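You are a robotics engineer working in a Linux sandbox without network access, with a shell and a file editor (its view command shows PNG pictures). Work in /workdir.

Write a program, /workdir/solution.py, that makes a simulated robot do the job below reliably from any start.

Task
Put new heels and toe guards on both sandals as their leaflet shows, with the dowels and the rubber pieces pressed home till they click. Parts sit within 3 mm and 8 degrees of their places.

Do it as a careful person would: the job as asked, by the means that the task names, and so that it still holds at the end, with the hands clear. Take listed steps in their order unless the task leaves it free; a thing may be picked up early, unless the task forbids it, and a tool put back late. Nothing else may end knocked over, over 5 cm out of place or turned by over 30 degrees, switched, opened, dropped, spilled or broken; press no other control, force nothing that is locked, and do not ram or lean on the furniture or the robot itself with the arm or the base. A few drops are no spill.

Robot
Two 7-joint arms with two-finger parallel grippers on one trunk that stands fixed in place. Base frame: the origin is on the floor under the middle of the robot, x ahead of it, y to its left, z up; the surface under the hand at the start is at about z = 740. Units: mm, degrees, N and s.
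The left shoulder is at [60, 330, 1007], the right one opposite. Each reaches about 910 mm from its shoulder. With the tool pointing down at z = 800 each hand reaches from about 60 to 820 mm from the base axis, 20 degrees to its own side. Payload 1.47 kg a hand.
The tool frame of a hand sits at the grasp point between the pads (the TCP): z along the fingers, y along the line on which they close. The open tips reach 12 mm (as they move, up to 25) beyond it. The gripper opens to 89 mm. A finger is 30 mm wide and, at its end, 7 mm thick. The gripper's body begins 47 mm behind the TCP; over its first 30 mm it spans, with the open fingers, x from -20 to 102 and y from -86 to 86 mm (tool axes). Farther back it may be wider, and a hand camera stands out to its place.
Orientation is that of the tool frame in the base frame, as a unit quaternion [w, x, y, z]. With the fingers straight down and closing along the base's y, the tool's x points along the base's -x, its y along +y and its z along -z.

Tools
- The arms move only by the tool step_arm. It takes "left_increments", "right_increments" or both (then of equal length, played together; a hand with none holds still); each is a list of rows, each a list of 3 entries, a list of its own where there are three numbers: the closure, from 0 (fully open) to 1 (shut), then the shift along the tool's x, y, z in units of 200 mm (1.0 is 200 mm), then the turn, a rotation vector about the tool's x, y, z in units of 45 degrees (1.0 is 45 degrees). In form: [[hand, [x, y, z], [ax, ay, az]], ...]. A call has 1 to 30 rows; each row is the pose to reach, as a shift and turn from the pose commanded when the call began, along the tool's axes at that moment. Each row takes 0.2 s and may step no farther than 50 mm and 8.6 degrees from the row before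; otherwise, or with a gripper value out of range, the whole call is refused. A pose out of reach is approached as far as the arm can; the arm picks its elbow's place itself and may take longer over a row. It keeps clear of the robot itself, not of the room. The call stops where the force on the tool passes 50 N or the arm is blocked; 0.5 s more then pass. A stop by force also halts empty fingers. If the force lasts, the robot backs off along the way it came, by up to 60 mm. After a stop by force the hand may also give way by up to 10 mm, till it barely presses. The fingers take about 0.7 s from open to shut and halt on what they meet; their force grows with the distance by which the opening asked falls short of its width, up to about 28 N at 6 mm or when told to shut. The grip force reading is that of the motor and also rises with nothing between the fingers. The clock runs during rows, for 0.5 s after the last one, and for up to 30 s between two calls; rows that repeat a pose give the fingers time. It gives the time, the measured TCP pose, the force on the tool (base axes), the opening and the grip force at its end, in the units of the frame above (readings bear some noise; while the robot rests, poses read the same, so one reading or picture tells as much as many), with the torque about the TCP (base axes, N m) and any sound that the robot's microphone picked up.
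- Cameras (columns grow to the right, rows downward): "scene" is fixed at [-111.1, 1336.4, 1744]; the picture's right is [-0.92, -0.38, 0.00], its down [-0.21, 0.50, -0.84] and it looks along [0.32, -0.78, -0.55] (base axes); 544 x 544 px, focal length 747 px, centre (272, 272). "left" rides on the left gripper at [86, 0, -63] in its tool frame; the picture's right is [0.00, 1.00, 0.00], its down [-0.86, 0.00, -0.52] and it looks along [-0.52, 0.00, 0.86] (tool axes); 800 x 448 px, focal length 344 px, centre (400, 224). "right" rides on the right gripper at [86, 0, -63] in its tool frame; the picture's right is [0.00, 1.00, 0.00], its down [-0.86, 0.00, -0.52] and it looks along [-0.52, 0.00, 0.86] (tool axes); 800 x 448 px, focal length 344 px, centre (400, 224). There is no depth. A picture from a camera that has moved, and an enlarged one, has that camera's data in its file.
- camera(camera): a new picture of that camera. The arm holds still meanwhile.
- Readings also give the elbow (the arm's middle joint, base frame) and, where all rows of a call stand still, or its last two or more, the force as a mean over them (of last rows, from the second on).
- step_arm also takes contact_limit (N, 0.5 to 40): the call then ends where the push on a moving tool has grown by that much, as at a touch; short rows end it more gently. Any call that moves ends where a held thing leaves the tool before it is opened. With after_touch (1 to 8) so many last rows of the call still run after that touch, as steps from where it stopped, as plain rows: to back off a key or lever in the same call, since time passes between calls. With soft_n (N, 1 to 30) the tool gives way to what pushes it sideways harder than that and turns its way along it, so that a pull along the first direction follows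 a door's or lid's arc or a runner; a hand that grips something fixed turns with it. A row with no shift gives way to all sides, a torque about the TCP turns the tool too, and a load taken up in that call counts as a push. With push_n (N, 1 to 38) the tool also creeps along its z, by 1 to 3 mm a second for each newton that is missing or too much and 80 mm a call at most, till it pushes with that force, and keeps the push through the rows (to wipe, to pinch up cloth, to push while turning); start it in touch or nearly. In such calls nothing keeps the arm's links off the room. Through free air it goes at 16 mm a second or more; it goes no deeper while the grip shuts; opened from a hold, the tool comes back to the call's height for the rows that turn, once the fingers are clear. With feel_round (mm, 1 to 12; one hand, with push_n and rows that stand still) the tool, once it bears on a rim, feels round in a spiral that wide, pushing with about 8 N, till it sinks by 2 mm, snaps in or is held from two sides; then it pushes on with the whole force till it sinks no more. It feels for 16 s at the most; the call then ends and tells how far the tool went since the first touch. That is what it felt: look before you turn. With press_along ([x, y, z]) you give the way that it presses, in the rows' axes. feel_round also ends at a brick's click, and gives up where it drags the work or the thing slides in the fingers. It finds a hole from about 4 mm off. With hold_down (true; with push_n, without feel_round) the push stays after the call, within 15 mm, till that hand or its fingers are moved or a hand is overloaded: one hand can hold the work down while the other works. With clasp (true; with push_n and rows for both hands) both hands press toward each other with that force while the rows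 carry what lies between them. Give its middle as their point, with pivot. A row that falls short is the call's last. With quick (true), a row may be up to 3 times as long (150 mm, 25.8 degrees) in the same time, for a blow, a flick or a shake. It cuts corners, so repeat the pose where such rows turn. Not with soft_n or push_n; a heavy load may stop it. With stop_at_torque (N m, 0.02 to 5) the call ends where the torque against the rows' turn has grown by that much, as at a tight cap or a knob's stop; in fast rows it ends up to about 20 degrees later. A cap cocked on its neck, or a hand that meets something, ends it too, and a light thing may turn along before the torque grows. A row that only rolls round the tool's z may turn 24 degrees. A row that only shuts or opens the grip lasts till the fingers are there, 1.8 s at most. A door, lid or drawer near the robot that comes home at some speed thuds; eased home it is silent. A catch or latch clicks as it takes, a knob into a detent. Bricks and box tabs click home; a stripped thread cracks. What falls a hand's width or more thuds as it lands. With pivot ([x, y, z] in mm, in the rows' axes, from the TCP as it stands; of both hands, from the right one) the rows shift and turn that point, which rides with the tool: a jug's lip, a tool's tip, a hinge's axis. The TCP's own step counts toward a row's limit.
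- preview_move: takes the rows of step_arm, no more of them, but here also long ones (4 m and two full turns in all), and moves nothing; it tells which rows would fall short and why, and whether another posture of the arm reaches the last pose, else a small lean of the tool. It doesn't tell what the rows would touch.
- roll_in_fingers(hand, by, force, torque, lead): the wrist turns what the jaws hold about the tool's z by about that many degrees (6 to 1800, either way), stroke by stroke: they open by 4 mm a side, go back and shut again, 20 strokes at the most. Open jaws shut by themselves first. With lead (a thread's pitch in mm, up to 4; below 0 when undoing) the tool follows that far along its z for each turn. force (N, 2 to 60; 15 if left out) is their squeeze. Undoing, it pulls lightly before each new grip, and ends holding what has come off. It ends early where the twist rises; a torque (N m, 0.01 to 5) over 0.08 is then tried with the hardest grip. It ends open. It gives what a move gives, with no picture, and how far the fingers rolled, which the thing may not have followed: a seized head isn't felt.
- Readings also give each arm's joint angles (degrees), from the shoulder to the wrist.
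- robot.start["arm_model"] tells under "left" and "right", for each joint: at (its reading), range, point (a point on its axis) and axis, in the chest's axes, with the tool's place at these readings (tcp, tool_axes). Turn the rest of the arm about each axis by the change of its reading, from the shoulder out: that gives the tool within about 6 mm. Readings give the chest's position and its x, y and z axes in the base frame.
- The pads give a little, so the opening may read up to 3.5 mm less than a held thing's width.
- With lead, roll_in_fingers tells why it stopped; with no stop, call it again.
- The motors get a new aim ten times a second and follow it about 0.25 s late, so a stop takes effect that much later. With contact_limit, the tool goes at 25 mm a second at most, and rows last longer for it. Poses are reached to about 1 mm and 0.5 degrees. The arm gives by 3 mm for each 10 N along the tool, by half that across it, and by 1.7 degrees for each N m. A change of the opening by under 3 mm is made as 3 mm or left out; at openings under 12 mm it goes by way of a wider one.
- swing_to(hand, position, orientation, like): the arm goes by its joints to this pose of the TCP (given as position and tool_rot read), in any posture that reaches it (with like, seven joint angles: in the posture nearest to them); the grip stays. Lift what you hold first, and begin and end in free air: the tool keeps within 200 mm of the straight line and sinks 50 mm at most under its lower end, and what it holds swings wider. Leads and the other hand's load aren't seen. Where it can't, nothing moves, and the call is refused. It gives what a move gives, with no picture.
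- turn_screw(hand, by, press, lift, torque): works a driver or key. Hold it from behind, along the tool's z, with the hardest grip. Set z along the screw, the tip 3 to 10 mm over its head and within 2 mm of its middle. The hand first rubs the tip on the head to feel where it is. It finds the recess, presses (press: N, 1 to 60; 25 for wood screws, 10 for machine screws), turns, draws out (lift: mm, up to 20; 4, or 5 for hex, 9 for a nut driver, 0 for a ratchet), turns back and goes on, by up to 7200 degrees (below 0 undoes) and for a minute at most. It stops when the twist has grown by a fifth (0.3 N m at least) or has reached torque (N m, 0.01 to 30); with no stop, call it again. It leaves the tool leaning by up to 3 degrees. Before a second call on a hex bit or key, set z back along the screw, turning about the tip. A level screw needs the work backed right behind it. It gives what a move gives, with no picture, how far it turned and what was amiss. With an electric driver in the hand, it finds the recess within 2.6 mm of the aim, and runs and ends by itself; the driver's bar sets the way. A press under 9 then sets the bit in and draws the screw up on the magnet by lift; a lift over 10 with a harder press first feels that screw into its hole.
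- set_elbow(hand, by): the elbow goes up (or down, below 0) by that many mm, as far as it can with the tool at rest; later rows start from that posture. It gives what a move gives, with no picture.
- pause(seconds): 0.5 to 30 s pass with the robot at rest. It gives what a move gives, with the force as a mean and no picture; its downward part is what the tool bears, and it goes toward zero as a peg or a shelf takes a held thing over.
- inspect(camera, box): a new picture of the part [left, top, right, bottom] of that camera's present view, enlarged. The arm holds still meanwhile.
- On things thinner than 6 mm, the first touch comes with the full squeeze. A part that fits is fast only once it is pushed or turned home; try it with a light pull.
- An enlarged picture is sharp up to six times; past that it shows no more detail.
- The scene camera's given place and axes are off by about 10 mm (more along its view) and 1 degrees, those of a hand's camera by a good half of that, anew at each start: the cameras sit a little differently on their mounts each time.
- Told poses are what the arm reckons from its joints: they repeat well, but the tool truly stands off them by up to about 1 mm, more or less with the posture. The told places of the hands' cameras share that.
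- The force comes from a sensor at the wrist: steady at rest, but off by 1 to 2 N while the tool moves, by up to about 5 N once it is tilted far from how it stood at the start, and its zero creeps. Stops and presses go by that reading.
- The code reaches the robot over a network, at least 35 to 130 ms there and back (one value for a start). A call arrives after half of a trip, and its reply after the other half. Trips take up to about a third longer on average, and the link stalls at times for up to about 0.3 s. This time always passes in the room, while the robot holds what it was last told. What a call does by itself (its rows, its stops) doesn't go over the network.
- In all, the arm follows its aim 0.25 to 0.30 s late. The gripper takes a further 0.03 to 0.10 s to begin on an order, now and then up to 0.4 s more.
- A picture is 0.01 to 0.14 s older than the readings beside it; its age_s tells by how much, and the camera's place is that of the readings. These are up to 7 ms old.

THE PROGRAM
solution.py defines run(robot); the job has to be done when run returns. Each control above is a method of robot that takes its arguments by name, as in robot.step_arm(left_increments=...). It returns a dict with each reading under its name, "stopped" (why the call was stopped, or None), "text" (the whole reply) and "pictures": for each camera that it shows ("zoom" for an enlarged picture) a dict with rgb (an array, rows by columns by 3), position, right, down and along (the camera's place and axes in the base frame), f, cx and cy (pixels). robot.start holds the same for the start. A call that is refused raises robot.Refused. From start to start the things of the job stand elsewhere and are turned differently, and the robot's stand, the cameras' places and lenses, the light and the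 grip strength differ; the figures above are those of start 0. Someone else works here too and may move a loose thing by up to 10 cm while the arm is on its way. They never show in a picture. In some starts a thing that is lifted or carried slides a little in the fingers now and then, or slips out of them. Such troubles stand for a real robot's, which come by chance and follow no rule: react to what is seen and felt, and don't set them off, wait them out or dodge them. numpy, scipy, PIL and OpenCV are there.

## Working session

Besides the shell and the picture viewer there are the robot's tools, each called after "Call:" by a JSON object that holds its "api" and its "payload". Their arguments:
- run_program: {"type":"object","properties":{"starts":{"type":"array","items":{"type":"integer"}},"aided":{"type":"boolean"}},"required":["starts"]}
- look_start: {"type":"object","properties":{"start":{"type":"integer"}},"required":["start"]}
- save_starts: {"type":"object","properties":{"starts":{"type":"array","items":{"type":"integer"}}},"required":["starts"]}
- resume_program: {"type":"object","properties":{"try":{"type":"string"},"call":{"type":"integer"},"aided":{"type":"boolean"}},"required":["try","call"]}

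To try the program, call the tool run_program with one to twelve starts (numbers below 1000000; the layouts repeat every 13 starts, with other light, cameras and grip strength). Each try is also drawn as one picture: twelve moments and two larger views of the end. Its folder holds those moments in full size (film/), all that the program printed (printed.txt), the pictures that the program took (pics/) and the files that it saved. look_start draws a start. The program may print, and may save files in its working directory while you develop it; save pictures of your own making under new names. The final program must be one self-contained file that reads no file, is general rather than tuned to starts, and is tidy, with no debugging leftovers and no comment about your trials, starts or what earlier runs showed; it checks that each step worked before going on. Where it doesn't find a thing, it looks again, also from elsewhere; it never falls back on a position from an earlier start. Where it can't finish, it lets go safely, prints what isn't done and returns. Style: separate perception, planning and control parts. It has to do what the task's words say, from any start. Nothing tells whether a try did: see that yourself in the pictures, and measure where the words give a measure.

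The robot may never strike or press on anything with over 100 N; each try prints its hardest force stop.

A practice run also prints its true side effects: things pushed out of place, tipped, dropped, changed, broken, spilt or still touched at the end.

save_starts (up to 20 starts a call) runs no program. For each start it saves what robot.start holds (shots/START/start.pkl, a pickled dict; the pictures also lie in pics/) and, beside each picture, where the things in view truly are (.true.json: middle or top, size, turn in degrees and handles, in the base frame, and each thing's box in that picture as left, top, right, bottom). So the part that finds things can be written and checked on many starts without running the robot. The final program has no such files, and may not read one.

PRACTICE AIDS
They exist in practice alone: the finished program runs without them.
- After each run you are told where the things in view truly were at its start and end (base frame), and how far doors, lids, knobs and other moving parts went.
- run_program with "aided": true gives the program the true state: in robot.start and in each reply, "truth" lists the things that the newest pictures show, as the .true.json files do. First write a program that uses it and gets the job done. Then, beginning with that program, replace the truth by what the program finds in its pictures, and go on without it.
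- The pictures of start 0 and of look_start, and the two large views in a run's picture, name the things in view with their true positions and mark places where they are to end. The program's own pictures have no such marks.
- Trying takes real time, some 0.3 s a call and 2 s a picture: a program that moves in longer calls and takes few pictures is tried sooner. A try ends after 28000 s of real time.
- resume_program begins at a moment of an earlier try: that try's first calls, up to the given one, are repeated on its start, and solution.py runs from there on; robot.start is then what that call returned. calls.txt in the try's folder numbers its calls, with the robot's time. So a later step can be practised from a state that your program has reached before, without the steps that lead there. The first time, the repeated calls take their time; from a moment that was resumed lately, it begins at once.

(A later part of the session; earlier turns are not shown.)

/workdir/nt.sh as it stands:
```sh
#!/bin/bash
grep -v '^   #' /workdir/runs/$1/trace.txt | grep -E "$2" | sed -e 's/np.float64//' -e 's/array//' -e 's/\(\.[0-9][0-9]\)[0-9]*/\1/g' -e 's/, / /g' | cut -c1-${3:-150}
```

View /workdir/runs/022_start1/film.png

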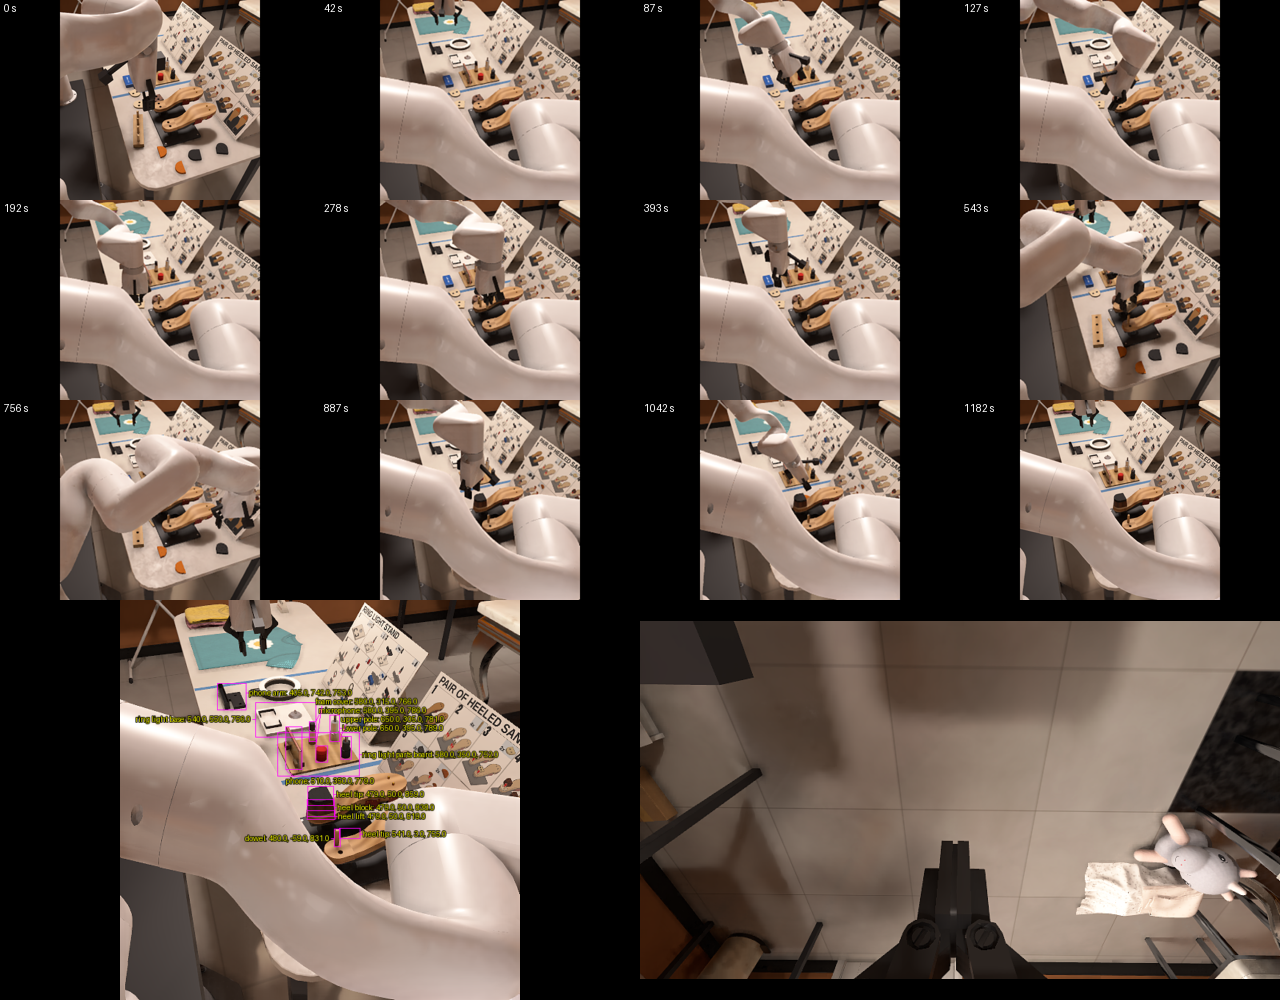

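```bash
cd /workdir && ./nt.sh 022_start10 "DROP|EXAMINE|TRUE|PLAN|HOLD|HANDOVER|LAY|TROUBLE|CHECKPOINT|INSPECT|END|UNSURE|BLOCKED|PRESS|SHORT|SWING" 130 | awk '!s[$0]++' | head -150
```

```text
CHECKPOINT 38
PLAN dowel left [424.75 -127.37 772.84] ((89.95) ([0. 0. 0.])) 10.0 0.0 False
END True -0.84 11.4
INSPECT dowel [-0.5 -0.1 0.09 0.41 0.36 -0.0] 0.84
CHECKPOINT 62
PLAN dowel left [424.79 -82.37 772.84] ((89.95) ([0. 0. 0.])) 10.0 0.0 False
DROP dowel -0.0 [427.7 -75.4 945.9]
TROUBLE Slipped('it left the fingers')
CHECKPOINT 70
PLAN dowel left [424.74 -82.24 772.84] ((89.80) ([0. 0. 0.])) 10.0 0.0 False
END True -0.58 12.2
INSPECT dowel [-0.46 -0.26 -0.08 -0.67 0.68 0.0] 0.88
CHECKPOINT 100
PLAN dowel left [424.89 -37.24 772.84] ((89.80) ([0. 0. 0.])) 10.0 0.0 False
DROP dowel -0.05 [433.8 -49.6 940.4]
CHECKPOINT 108
PLAN dowel left [424.56 -37.35 772.84] ((89.85) ([0. 0. 0.])) 10.0 0.0 False
END True -0.49 12.4
INSPECT dowel [0.02 -0.14 0.22 -0.42 0.44 -0.0] 0.75
CHECKPOINT 139
PLAN dowel left [424.67 7.65 772.84] ((89.85) ([0. 0. 0.])) 10.0 0.0 False
END True -0.51 10.4
INSPECT dowel [-0.12 -0.08 -0.06 0.17 0.26 0.0] 0.85
CHECKPOINT 163
PLAN heel lift left [413.14 109.7 743.84] ((42.30) ([0. 0. 0.])) 56.2 0.0 False
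DROP heel lift 0.64 [510.7 24.6 913.1]
CHECKPOINT 171
INSPECT heel lift [0.96 2.28 -2.8 0.55 -0.93 0.66] 0.7
PRESS [529.86 -0.3 847.83 127.28 127.28 0.0]
END False -5.93 0.5
TROUBLE Trouble('the heel lift is -5.9 mm off its height')
CHECKPOINT 184
PLAN heel lift left [439.45 203.45 743.84] ((96.15) ([0. 0. 0.])) 56.2 0.89 False
END False 0.58 0.7
INSPECT heel lift [0.48 0.29 0.02 0.29 -0.37 -0.23] 0.82
CHECKPOINT 203
SHORT [-1.2 -4.5 0.8 0.08 0.24 0.65] [17.6 -11.9 -37.8 118.2 -7.4 71.4 -107.8]
EXAMINE heel lift [452.53 -108.07 745.35] [442.69 -88.82 762.82] tilt 89.98 0.31 False
  TRUE []
EXAMINE heel lift [493.42 11.55 748.87] [476.16 16.72 768.93] tilt 113.98 0.26 False
EXAMINE heel lift [584.76 -152.75 829.5] [592.39 -144.03 833.09] tilt 65.89 0.29 False
EXAMINE heel lift [442.29 -77.53 738.71] [447.97 -52.88 739.3] tilt 79.78 0.36 False
EXAMINE heel lift [474.95 -163.38 765.55] [450.2 -150.06 757.1] tilt 67.77 0.39 False
EXAMINE heel lift [458.96 -155.72 746.13] [464.33 -155.79 773.4] tilt 110.68 0.4 False
EXAMINE heel lift [464.42 126.66 744.0] [461.97 127.24 743.84] tilt 0.0 0.87 False
  TRUE [([462.0 127.0 744.0] 0)]
PLAN heel lift left [461.97 127.24 743.84] ((-153.04) ([-1.09e-25 -7.16e-26  0.00e+00])) 56.2 0.0 False
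SHORT [-0.15 -1.08 2.1 0.0 -0.32 -0.36] [37.5 32.8 4.6 82.0 -3.0 65.5 -47.1]
END False 1.42 1.1
INSPECT heel lift [0.52 0.26 0.69 0.38 -0.28 0.19] 0.81
CHECKPOINT 279
PLAN heel block left [554.77 119.17 754.84] ((-55.50) ([0. 0. 0.])) 55.1 0.13 False
CHECKPOINT 287
EXAMINE heel block [547.0 109.22 759.61] [546.19 108.75 754.84] tilt 0.0 0.89 False
  TRUE [([546.0 109.0 755.0] 0)]
PLAN heel block left [546.19 108.75 754.84] ((-69.80) ([ 2.30e-22 -1.55e-22  0.00e+00])) 55.1 0.0 False
END False 0.63 0.5
INSPECT heel block [0.53 0.42 0.06 0.6 0.06 0.05] 0.89
CHECKPOINT 314
PLAN heel block left [707.9 104.41 754.84] ((-71.48) ([ 7.70e-16 -5.00e+00  0.00e+00])) 55.1 0.81 False
SHORT [-2.37 0.37 0.22 0.1 0.0 0.6] [25.0 49.7 -11.5 65.3 14.3 63.3 119.5]
DROP heel block 0.06 [683.0 93.5 922.4]
CHECKPOINT 325
EXAMINE heel block [696.55 82.89 756.23] [696.92 83.75 754.84] tilt 0.0 0.77 False
  TRUE [([697.0 84.0 755.0] 0)]
PLAN heel block left [696.92 83.75 754.84] ((-122.33) ([ 1.66e-23 -2.19e-23  0.00e+00])) 55.1 1.21 False
END False 0.79 1.0
INSPECT heel block [0.63 0.59 0.26 0.73 -0.25 0.15] 0.87
CHECKPOINT 351
PLAN heel tip right [637.77 -283.69 743.18] ((-139.93) ([0. 0. 0.])) 49.31 0.0 False
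SHORT [-0.01 4.5 0.0 0.0 -0.16 -0.49] [-11.6 -11.2 -11.2 119.9 -2.4 71.0 -111.1]
DROP heel tip -0.15 [641.7 -272.6 893.8]
CHECKPOINT 367
EXAMINE heel tip [617.46 -259.11 745.17] [618.04 -259.15 743.18] tilt 180.0 0.93 False
  TRUE [([618.0 -259.0 745.0] 180)]
PLAN heel tip right [618.04 -259.15 743.18] ((40.00) ([3.03e-04 3.71e-20 0.00e+00])) 49.31 0.64 True
HOLD [-0.38 0.39 -0.03 0.28 -0.22 -0.19] 0.86
HANDOVER right ((60.29) ([ 44.49 -77.89   0.        ])) (np.float64(-150.29) array([ 77.90 -44.48   0.        ])) 46.72 3.67
HOLD [-1.08 -0.16 -0.83 -0.06 0.18 0.44] 0.92
LAY [400.08 144.89 739.84 -0.0 0.0 -0.09]
PLAN heel tip left [398.79 144.9 744.84] ((89.91) ([3.06e-27 2.86e-27 0.00e+00])) 49.31 0.0 False
END True 0.6 21.2
INSPECT heel tip [-0.36 -0.39 1.21 0.08 -0.18 0.05] 0.95
CHECKPOINT 438
TROUBLE NotToBeHad('no heel tip is to be seen where a hand can take it')
EXAMINE heel tip [684.34 -199.66 745.6] [685.52 -199.44 743.18] tilt 0.0 0.93 False
  TRUE [([685.0 -199.0 745.0] 0)]
PLAN heel tip right [685.52 -199.44 743.18] ((96.72) ([-4.68e-04 -7.00e+00  0.00e+00])) 57.22 5.48 True
HOLD [1.25 0.65 -0.08 0.13 -0.21 -0.33] 0.9
LAY [674.83 -225.45 738.18 0.0 -0.0 179.92]
PLAN heel tip right [676.13 -225.46 743.18] ((89.92) ([ 4.58e-16 -5.00e+00  0.00e+00])) 49.31 0.5 False
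DROP heel tip 0.08 [660.4 -225.9 912.7]
CHECKPOINT 480
EXAMINE heel tip [643.42 -231.78 744.73] [643.15 -232.03 743.18] tilt 180.0 0.91 False
  TRUE [([643.0 -232.0 745.0] 180)]
PLAN heel tip right [643.15 -232.03 743.18] ((89.86) ([-5.60e-04 -4.85e-23  0.00e+00])) 46.72 3.26 True
SHORT [0.35 2.09 -0.31 -0.08 0.24 0.01] [154.6 -45.4 -136.3 96.0 -37.4 54.3 122.9]
HOLD [-0.01 -1.72 -0.0 -0.07 0.38 0.13] 0.82
HANDOVER right ((105.24) ([-23.57  -86.60   0.        ])) (np.float64(164.87) array([86.65 23.39  0.        ])) 49.31 2.15
HOLD [0.04 -1.23 -1.19 -0.19 -0.28 -0.51] 0.87
LAY [400.08 144.89 739.84 0.0 0.0 -90.09]
PLAN heel tip left [400.09 146.19 744.84] ((179.91) ([-7.08e-27  3.78e-27  0.00e+00])) 49.31 0.7 False
END True 0.24 21.4
INSPECT heel tip [-0.04 0.33 1.11 -0.13 0.23 -0.13] 0.91
CHECKPOINT 563
PLAN toe guard right [511.27 -253.1 744.84] ((-148.55) ([-1.02e-14  3.00e+01  0.00e+00])) 32.6 3.09 False
DROP toe guard -0.09 [521.6 -253.5 905.3]
CHECKPOINT 574
SHORT [-0.06 1.52 1.61 -0.03 -0.25 0.11] [8.9 29.3 4.9 81.8 166.1 -39.6 -159.0]
SHORT [3.29 -0.4 -34.37 -1.82 -0.1 19.06] [-37.5 73.8 107.9 112.6 111.6 -94.7 -175.5]
SHORT [3.99 -1.65 -33.3 -1.82 -0.1 19.06] [-37.6 73.8 107.9 112.9 111.6 -94.5 -175.2]
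SHORT [3.82 -1.86 -32.31 -2.21 0.12 18.53] [-37.9 73.9 108.0 113.6 111.2 -94.2 -175.5]
SWING [0.26 -0.3 0.22 -0.03 0.03 0.27] [17.4 -16.7 -0.8 125.8 5.0 69.9 -78.8]
EXAMINE toe guard [434.22 -199.55 768.46] [426.12 -191.12 751.44] tilt 19.71 0.67 False
  TRUE [([426.0 -190.0 745.0] 0)]
PLAN toe guard right [426.12 -191.12 751.44] ((-80.91) ([-3.67e-02  4.27e-16  0.00e+00])) 51.58 3.87 True
TROUBLE Trouble('the toe guard is no longer where it was')
CHECKPOINT 607
EXAMINE toe guard [442.82 -191.66 758.76] [427.04 -190.09 748.17] tilt 0.0 0.94 True
PLAN toe guard right [425.82 -189.38 744.84] ((81.06) ([0. 0. 0.])) 49.29 3.52 True
HOLD [0.36 1.14 1.53 0.39 0.67 1.41] 0.83
LAY [424.83 -225.11 738.18 -0.0 -0.0 89.92]
PLAN toe guard right [424.84 -219.41 743.18] ((179.92) ([-7.91e-16 -3.00e+01  0.00e+00])) 32.6 3.09 False
BLOCKED 8.43 [-0.6 0.2 7.7]
BLOCKED 8.64 [-0.4 -0.2 7.0]
BLOCKED 8.36 [-1.0 -0.2 7.4]
END True 2.66 21.9
INSPECT toe guard [1.27 -1.76 3.01 -0.52 -0.05 0.28] 0.94
SHORT [8.23 2.71 -23.59 2.64 -36.04 79.79] [17.7 67.6 8.1 21.1 15.5 87.6 98.6]
SHORT [7.75 3.11 -23.44 2.25 -35.65 79.77] [17.9 67.9 7.7 20.4 15.3 88.0 98.7]
SHORT [6.64 4.11 -23.0 2.27 -35.71 78.76] [17.7 67.5 7.9 21.2 15.2 88.0 97.7]
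SWING [-0.15 -0.29 -0.27 -0.05 -0.08 -0.36] [32.8 41.4 -5.6 55.4 -6.4 66.1 30.5]
PRESS [709.93 -0.49 888.62 177.27 -0.0 31.26]
END False 3.88 1.9
TROUBLE Trouble('the toe guard is 3.9 mm off its height')
CHECKPOINT 738
INSPECT toe guard [0.98 -0.64 2.48 0.53 1.16 0.1] 0.89
END False 3.88 2.9
CHECKPOINT 764
EXAMINE toe guard [711.19 -0.99 860.39] [710.61 -1.24 855.18] tilt 0.0 0.85 False
  TRUE [([709.0 0.0 858.0] 0)]
PLAN toe guard right [710.61 -1.24 855.18] ((90.23) ([-2.30e-06 -2.10e+01  0.00e+00])) 32.6 6.1 True
SHORT [22.93 19.38 -29.77 -22.87 11.0 -130.15] [23.5 61.5 3.6 22.3 -2.7 95.5 -17.0]
SHORT [23.31 19.98 -29.06 -22.7 11.14 -128.08] [23.7 62.8 3.4 19.8 -2.5 96.7 -15.1]
SHORT [23.82 20.68 -28.29 -22.63 11.21 -127.09] [23.8 64.4 3.3 17.2 -2.5 98.0 -14.1]
TROUBLE OutOfReach(Refused('it found no way there; nothing moved'))
CHECKPOINT 782
SHORT [22.16 23.09 -35.37 -22.51 11.48 -124.79] [23.7 60.1 2.8 23.7 -2.0 95.9 -11.7]
SHORT [22.32 23.99 -35.21 -22.34 11.64 -123.83] [23.6 57.9 2.8 27.8 -1.9 94.0 -10.6]
SHORT [22.73 24.69 -35.26 -22.24 11.71 -122.73] [23.6 56.4 2.7 30.6 -1.8 92.8 -9.6]
```

```bash
cd /workdir && ./nt.sh 022_start10 "DROP|EXAMINE|TRUE|PLAN|HOLD|HANDOVER|LAY|TROUBLE|CHECKPOINT|INSPECT|END|UNSURE|BLOCKED|PRESS|SHORT|SWING" 130 | awk '/CHECKPOINT 782/{f=1} f' | awk '!s[$0]++' | head -40; echo ======; ./nt.sh 022_start7 "DROP|EXAMINE|TRUE|PLAN|HOLD|HANDOVER|LAY|TROUBLE|CHECKPOINT|UNSURE|BLOCKED|PRESS|SHORT|SWING" 120 | awk '/heel lift/{f=1} f' | awk '!s[$0]++' | head -100
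```

```text
CHECKPOINT 782
PLAN toe guard right [710.61 -1.24 855.18] ((90.23) ([-2.30e-06 -2.10e+01  0.00e+00])) 32.6 6.1 True
SHORT [22.16 23.09 -35.37 -22.51 11.48 -124.79] [23.7 60.1 2.8 23.7 -2.0 95.9 -11.7]
SHORT [22.32 23.99 -35.21 -22.34 11.64 -123.83] [23.6 57.9 2.8 27.8 -1.9 94.0 -10.6]
SHORT [22.73 24.69 -35.26 -22.24 11.71 -122.73] [23.6 56.4 2.7 30.6 -1.8 92.8 -9.6]
TROUBLE OutOfReach(Refused('it found no way there; nothing moved'))
CHECKPOINT 792
SHORT [21.55 26.69 -37.49 -22.1 11.79 -120.31] [24.0 62.0 2.5 19.7 -1.7 98.5 -7.2]
SHORT [21.85 26.89 -36.42 -21.9 11.93 -118.16] [24.0 60.4 2.1 22.9 -1.4 97.0 -5.2]
SHORT [22.14 27.59 -36.21 -22.03 12.53 -116.72] [24.3 61.5 1.8 20.8 -1.6 98.2 -3.7]
CHECKPOINT 802
SHORT [21.8 28.99 -39.3 -21.93 12.59 -115.66] [24.2 60.8 1.8 21.6 -1.5 98.2 -2.7]
SHORT [22.14 29.99 -38.68 -22.0 12.66 -114.43] [24.3 61.2 1.7 20.8 -1.4 98.8 -1.4]
SHORT [22.15 29.89 -37.83 -21.7 12.87 -112.33] [24.3 60.6 1.6 22.2 -1.2 98.1 0.6]
CHECKPOINT 811
SHORT [22.08 32.29 -39.94 -21.34 12.9 -109.4] [24.3 59.4 1.4 24.0 -0.9 97.9 3.6]
SHORT [22.19 32.29 -38.81 -21.02 13.14 -107.7] [24.3 61.2 1.3 20.8 -0.8 99.3 5.3]
SHORT [22.56 33.39 -38.41 -20.81 13.27 -106.06] [24.4 63.2 1.2 17.2 -0.7 101.1 6.8]
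CHECKPOINT 820
SHORT [22.36 35.39 -41.12 -21.1 13.11 -105.05] [24.3 60.7 1.2 21.2 -0.6 99.9 7.8]
SHORT [22.36 35.29 -41.12 -20.81 13.12 -103.56] [24.3 60.7 1.1 21.3 -0.4 99.8 9.3]
SHORT [23.0 36.3 -40.29 -20.9 13.16 -102.48] [24.3 60.4 1.0 21.9 -0.3 99.8 10.2]
CHECKPOINT 829
SHORT [21.92 37.69 -41.7 -20.77 13.22 -101.33] [24.4 59.9 0.9 22.5 -0.1 99.8 11.6]
SHORT [22.95 38.8 -41.78 -20.67 12.85 -99.79] [24.2 60.3 0.9 21.7 0.2 100.5 12.9]
SHORT [22.47 38.69 -40.52 -20.47 12.98 -98.77] [24.3 60.5 0.9 21.6 0.3 100.5 14.0]
CHECKPOINT 838
CHECKPOINT 840
SHORT [22.43 40.4 -43.4 -20.32 13.02 -97.02] [24.2 58.2 1.1 25.2 0.2 99.2 15.7]
SHORT [22.75 41.5 -41.16 -19.76 12.98 -93.6] [24.2 61.3 0.9 20.0 0.8 101.7 19.1]
SHORT [22.66 41.4 -41.13 -19.56 13.1 -92.58] [24.1 61.3 0.9 19.9 0.9 101.7 20.1]
CHECKPOINT 847
SHORT [22.69 43.1 -42.96 -19.64 12.91 -91.02] [24.1 60.6 0.8 20.8 1.1 101.8 21.6]
SHORT [22.17 42.6 -42.65 -19.1 12.62 -89.7] [23.9 59.1 0.6 23.7 1.8 100.4 22.9]
SHORT [22.44 42.7 -41.68 -18.85 12.74 -87.87] [23.9 59.9 0.5 22.4 2.0 101.0 24.7]
CHECKPOINT 856
SHORT [22.36 43.3 -42.72 -18.57 12.91 -86.41] [23.9 60.3 0.3 21.5 2.2 101.5 26.1]
SHORT [23.16 44.2 -41.75 -18.64 12.89 -84.87] [23.9 59.9 0.3 22.4 2.4 101.4 27.6]
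SHORT [22.36 44.59 -40.47 -18.53 12.92 -83.83] [24.0 60.0 0.2 22.4 2.6 101.3 28.7]
CHECKPOINT 865
======
PLAN heel lift left [412.68 206.5 743.99] ((64.78) ([0. 0. 0.])) 56.2 0.0 False
CHECKPOINT 266
PLAN heel lift left [287.45 195.39 743.99] ((175.27) ([0. 0. 0.])) 56.2 0.0 False
TROUBLE Slipped('it left the fingers')
CHECKPOINT 273
EXAMINE heel lift [333.3 100.61 760.66] [334.01 100.72 765.99] tilt 0.0 0.86 False
  TRUE [([334.0 101.0 766.0] 0)]
PLAN heel lift left [334.01 100.72 765.99] ((147.62) ([3.86e-04 3.88e-20 0.00e+00])) 56.2 0.92 True
HOLD [-0.26 0.32 0.11 -0.09 -0.17 0.07] 0.9
LAY [324.89 204.86 739.99 -0.0 -0.0 90.06]
PLAN heel lift left [324.89 203.38 743.99] ((-179.93) ([-8.69e-27  2.32e-27  0.00e+00])) 56.2 0.0 False
CHECKPOINT 314
PLAN heel block left [599.03 174.44 754.99] ((-115.58) ([ 1.24e-15 -5.00e+00  0.00e+00])) 55.1 0.5 False
SHORT [-0.47 2.16 0.5 -0.01 0.11 0.5] [19.6 26.3 -5.6 102.8 9.2 52.4 72.7]
DROP heel block 0.56 [485.9 131.7 924.2]
CHECKPOINT 325
EXAMINE heel block [344.31 -15.58 763.74] [331.61 -28.76 752.22] tilt 93.88 0.31 True
  TRUE []
EXAMINE heel block [277.88 219.65 761.61] [274.49 219.2 776.81] tilt 175.16 0.02 False
EXAMINE heel block [595.71 259.6 778.15] [618.55 266.93 780.7] tilt 48.59 0.25 False
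  TRUE [([623.0 266.0 755.0] 0)]
SHORT [-0.87 0.34 -1.89 -0.1 -0.17 -0.08] [4.2 2.6 51.7 125.3 -8.5 54.4 108.0]
EXAMINE heel block [330.66 -32.71 756.08] [333.79 -29.26 739.6] tilt 92.09 0.34 False
PLAN heel block left [623.19 266.64 754.99] ((108.45) ([0. 0. 0.])) 52.2 1.5 False
CHECKPOINT 391
EXAMINE heel block [326.42 -19.9 745.71] [333.39 -27.7 725.91] tilt 90.0 0.32 False
EXAMINE heel block [327.64 20.64 748.08] [332.68 -6.5 775.19] tilt 110.87 0.21 False
EXAMINE heel block [413.25 82.52 862.77] [434.73 74.06 866.46] tilt 97.61 0.34 False
  TRUE [([429.0 100.0 838.0] 0)]
EXAMINE heel block [275.27 -2.87 760.17] [273.69 -3.1 776.48] tilt 176.86 0.05 False
EXAMINE heel block [446.67 93.45 858.22] [429.15 100.53 841.74] tilt 0.0 0.61 True
EXAMINE heel block [334.93 -34.6 752.52] [328.97 -37.51 765.95] tilt 89.99 0.32 False
EXAMINE heel block [429.25 75.61 863.39] [429.24 100.33 841.98] tilt 0.0 0.67 True
EXAMINE heel block [324.62 -190.66 739.23] [322.24 -191.02 760.99] tilt 180.0 0.02 False
EXAMINE heel block [396.54 -246.11 756.14] [414.41 -260.62 766.87] tilt 69.66 0.24 False
EXAMINE heel block [515.13 -77.99 756.89] [524.99 -99.58 782.39] tilt 71.81 0.27 False
EXAMINE heel block [415.82 122.45 862.72] [429.32 100.26 842.09] tilt 0.0 0.79 True
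EXAMINE heel block [559.8 -98.79 763.06] [537.21 -93.15 763.38] tilt 89.98 0.29 False
EXAMINE heel block [310.71 -184.58 748.56] [311.4 -185.08 764.99] tilt 180.0 0.02 False
SHORT [-0.78 -0.6 -1.92 -0.11 -0.0 0.11] [26.4 21.4 30.2 90.8 -14.6 66.9 38.9]
EXAMINE heel block [435.8 122.08 860.15] [429.42 99.62 841.97] tilt 0.0 0.77 True
TROUBLE NotToBeHad('no heel block is to be seen where a hand can take it')
CHECKPOINT 502
EXAMINE heel block [414.33 88.54 860.3] [429.79 99.51 841.84] tilt 0.0 0.74 True
SHORT [0.68 0.59 1.98 0.36 0.22 -0.02] [45.0 -54.8 11.5 170.9 -21.2 45.6 65.8]
EXAMINE heel block [326.67 -18.29 757.99] [321.88 -18.89 769.2] tilt 94.32 0.26 False
EXAMINE heel block [331.35 -31.68 745.6] [323.43 -38.84 740.38] tilt 109.34 0.24 True
EXAMINE heel block [484.65 -242.85 751.67] [476.34 -255.33 731.43] tilt 152.44 0.27 False
EXAMINE heel block [444.56 124.29 869.7] [429.3 100.28 842.14] tilt 0.0 0.66 True
EXAMINE heel block [415.55 122.67 863.13] [429.54 100.32 842.29] tilt 0.0 0.63 True
CHECKPOINT 561
EXAMINE heel block [327.91 19.74 750.21] [326.47 -1.93 762.21] tilt 84.24 0.33 False
EXAMINE heel block [377.12 11.54 762.17] [345.87 30.56 747.4] tilt 89.98 0.16 True
EXAMINE heel block [325.02 -18.98 747.22] [327.39 -32.86 737.55] tilt 88.3 0.29 False
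EXAMINE heel block [413.42 82.69 861.83] [429.31 100.3 842.28] tilt 0.0 0.75 True
EXAMINE heel block [346.22 -68.87 759.12] [341.84 -46.12 771.05] tilt 100.11 0.19 False
EXAMINE heel block [272.53 10.14 751.1] [270.41 8.91 765.39] tilt 180.0 0.03 False
EXAMINE heel block [451.65 -30.44 833.74] [428.78 -20.52 812.33] tilt 180.0 0.36 True
EXAMINE heel block [499.02 -117.23 757.08] [523.54 -99.9 763.08] tilt 111.74 0.34 False
EXAMINE heel block [278.08 -3.05 753.87] [298.93 -16.59 790.36] tilt 132.26 0.13 False
EXAMINE heel block [334.03 -36.91 752.49] [335.34 -29.1 736.81] tilt 80.1 0.35 False
EXAMINE heel block [581.24 -83.36 751.06] [584.78 -91.53 762.48] tilt 81.91 0.33 False
EXAMINE heel block [556.0 -85.74 764.17] [571.58 -93.64 750.09] tilt 90.0 0.33 False
EXAMINE heel block [311.92 -10.58 752.33] [332.14 -10.59 756.6] tilt 84.22 0.2 True
CHECKPOINT 642
CHECKPOINT 645
PLAN heel tip right [562.17 -161.05 744.82] ((61.73) ([0. 0. 0.])) 49.31 0.0 False
DROP heel tip 0.63 [473.3 -5.7 913.6]
CHECKPOINT 656
EXAMINE heel tip [430.03 37.46 762.68] [430.28 36.98 777.37] tilt 92.23 0.59 False
  TRUE [([431.0 37.0 773.0] 90)]
PLAN heel tip right [443.49 -113.82 744.99] ((95.96) ([0. 0. 0.])) 46.72 1.5 False
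TROUBLE Trouble('the fingers shut to 0.0 mm not to 46.7')
CHECKPOINT 673
EXAMINE heel tip [498.88 -166.72 746.78] [499.3 -166.94 744.82] tilt 0.0 0.83 False
  TRUE [([499.0 -166.0 745.0] 0)]
PLAN heel tip right [499.3 -166.94 744.82] ((-168.98) ([2.35e-26 3.72e-25 0.00e+00])) 49.31 0.0 False
CHECKPOINT 706
PLAN toe guard right [362.28 -167.68 744.82] ((178.72) ([ 1.82e-15 -1.00e+01  0.00e+00])) 32.6 1.09 False
DROP toe guard 0.65 [524.2 6.5 917.5]
CHECKPOINT 714
EXAMINE toe guard [454.8 35.96 756.27] [459.06 50.99 752.82] tilt 0.0 0.54 False
  TRUE [([459.0 51.0 755.0] 0)]
PLAN toe guard left [289.39 -87.66 744.99] ((92.95) ([0. 0. 0.])) 32.6 0.74 False
SHORT [-0.94 1.45 -2.01 -0.16 -0.0 0.04] [57.1 11.4 4.3 125.7 -1.0 43.0 -25.2]
CHECKPOINT 759
TROUBLE NotToBeHad('no toe guard is to be seen where a hand can take it')
CHECKPOINT 782
EXAMINE toe guard [597.13 91.77 875.77] [609.52 100.09 861.49] tilt 0.0 0.89 True
  TRUE [([610.0 100.0 858.0] 0)]
EXAMINE toe guard [459.23 36.85 759.36] [458.74 51.68 752.99] tilt 0.0 0.61 False
CHECKPOINT 804
```

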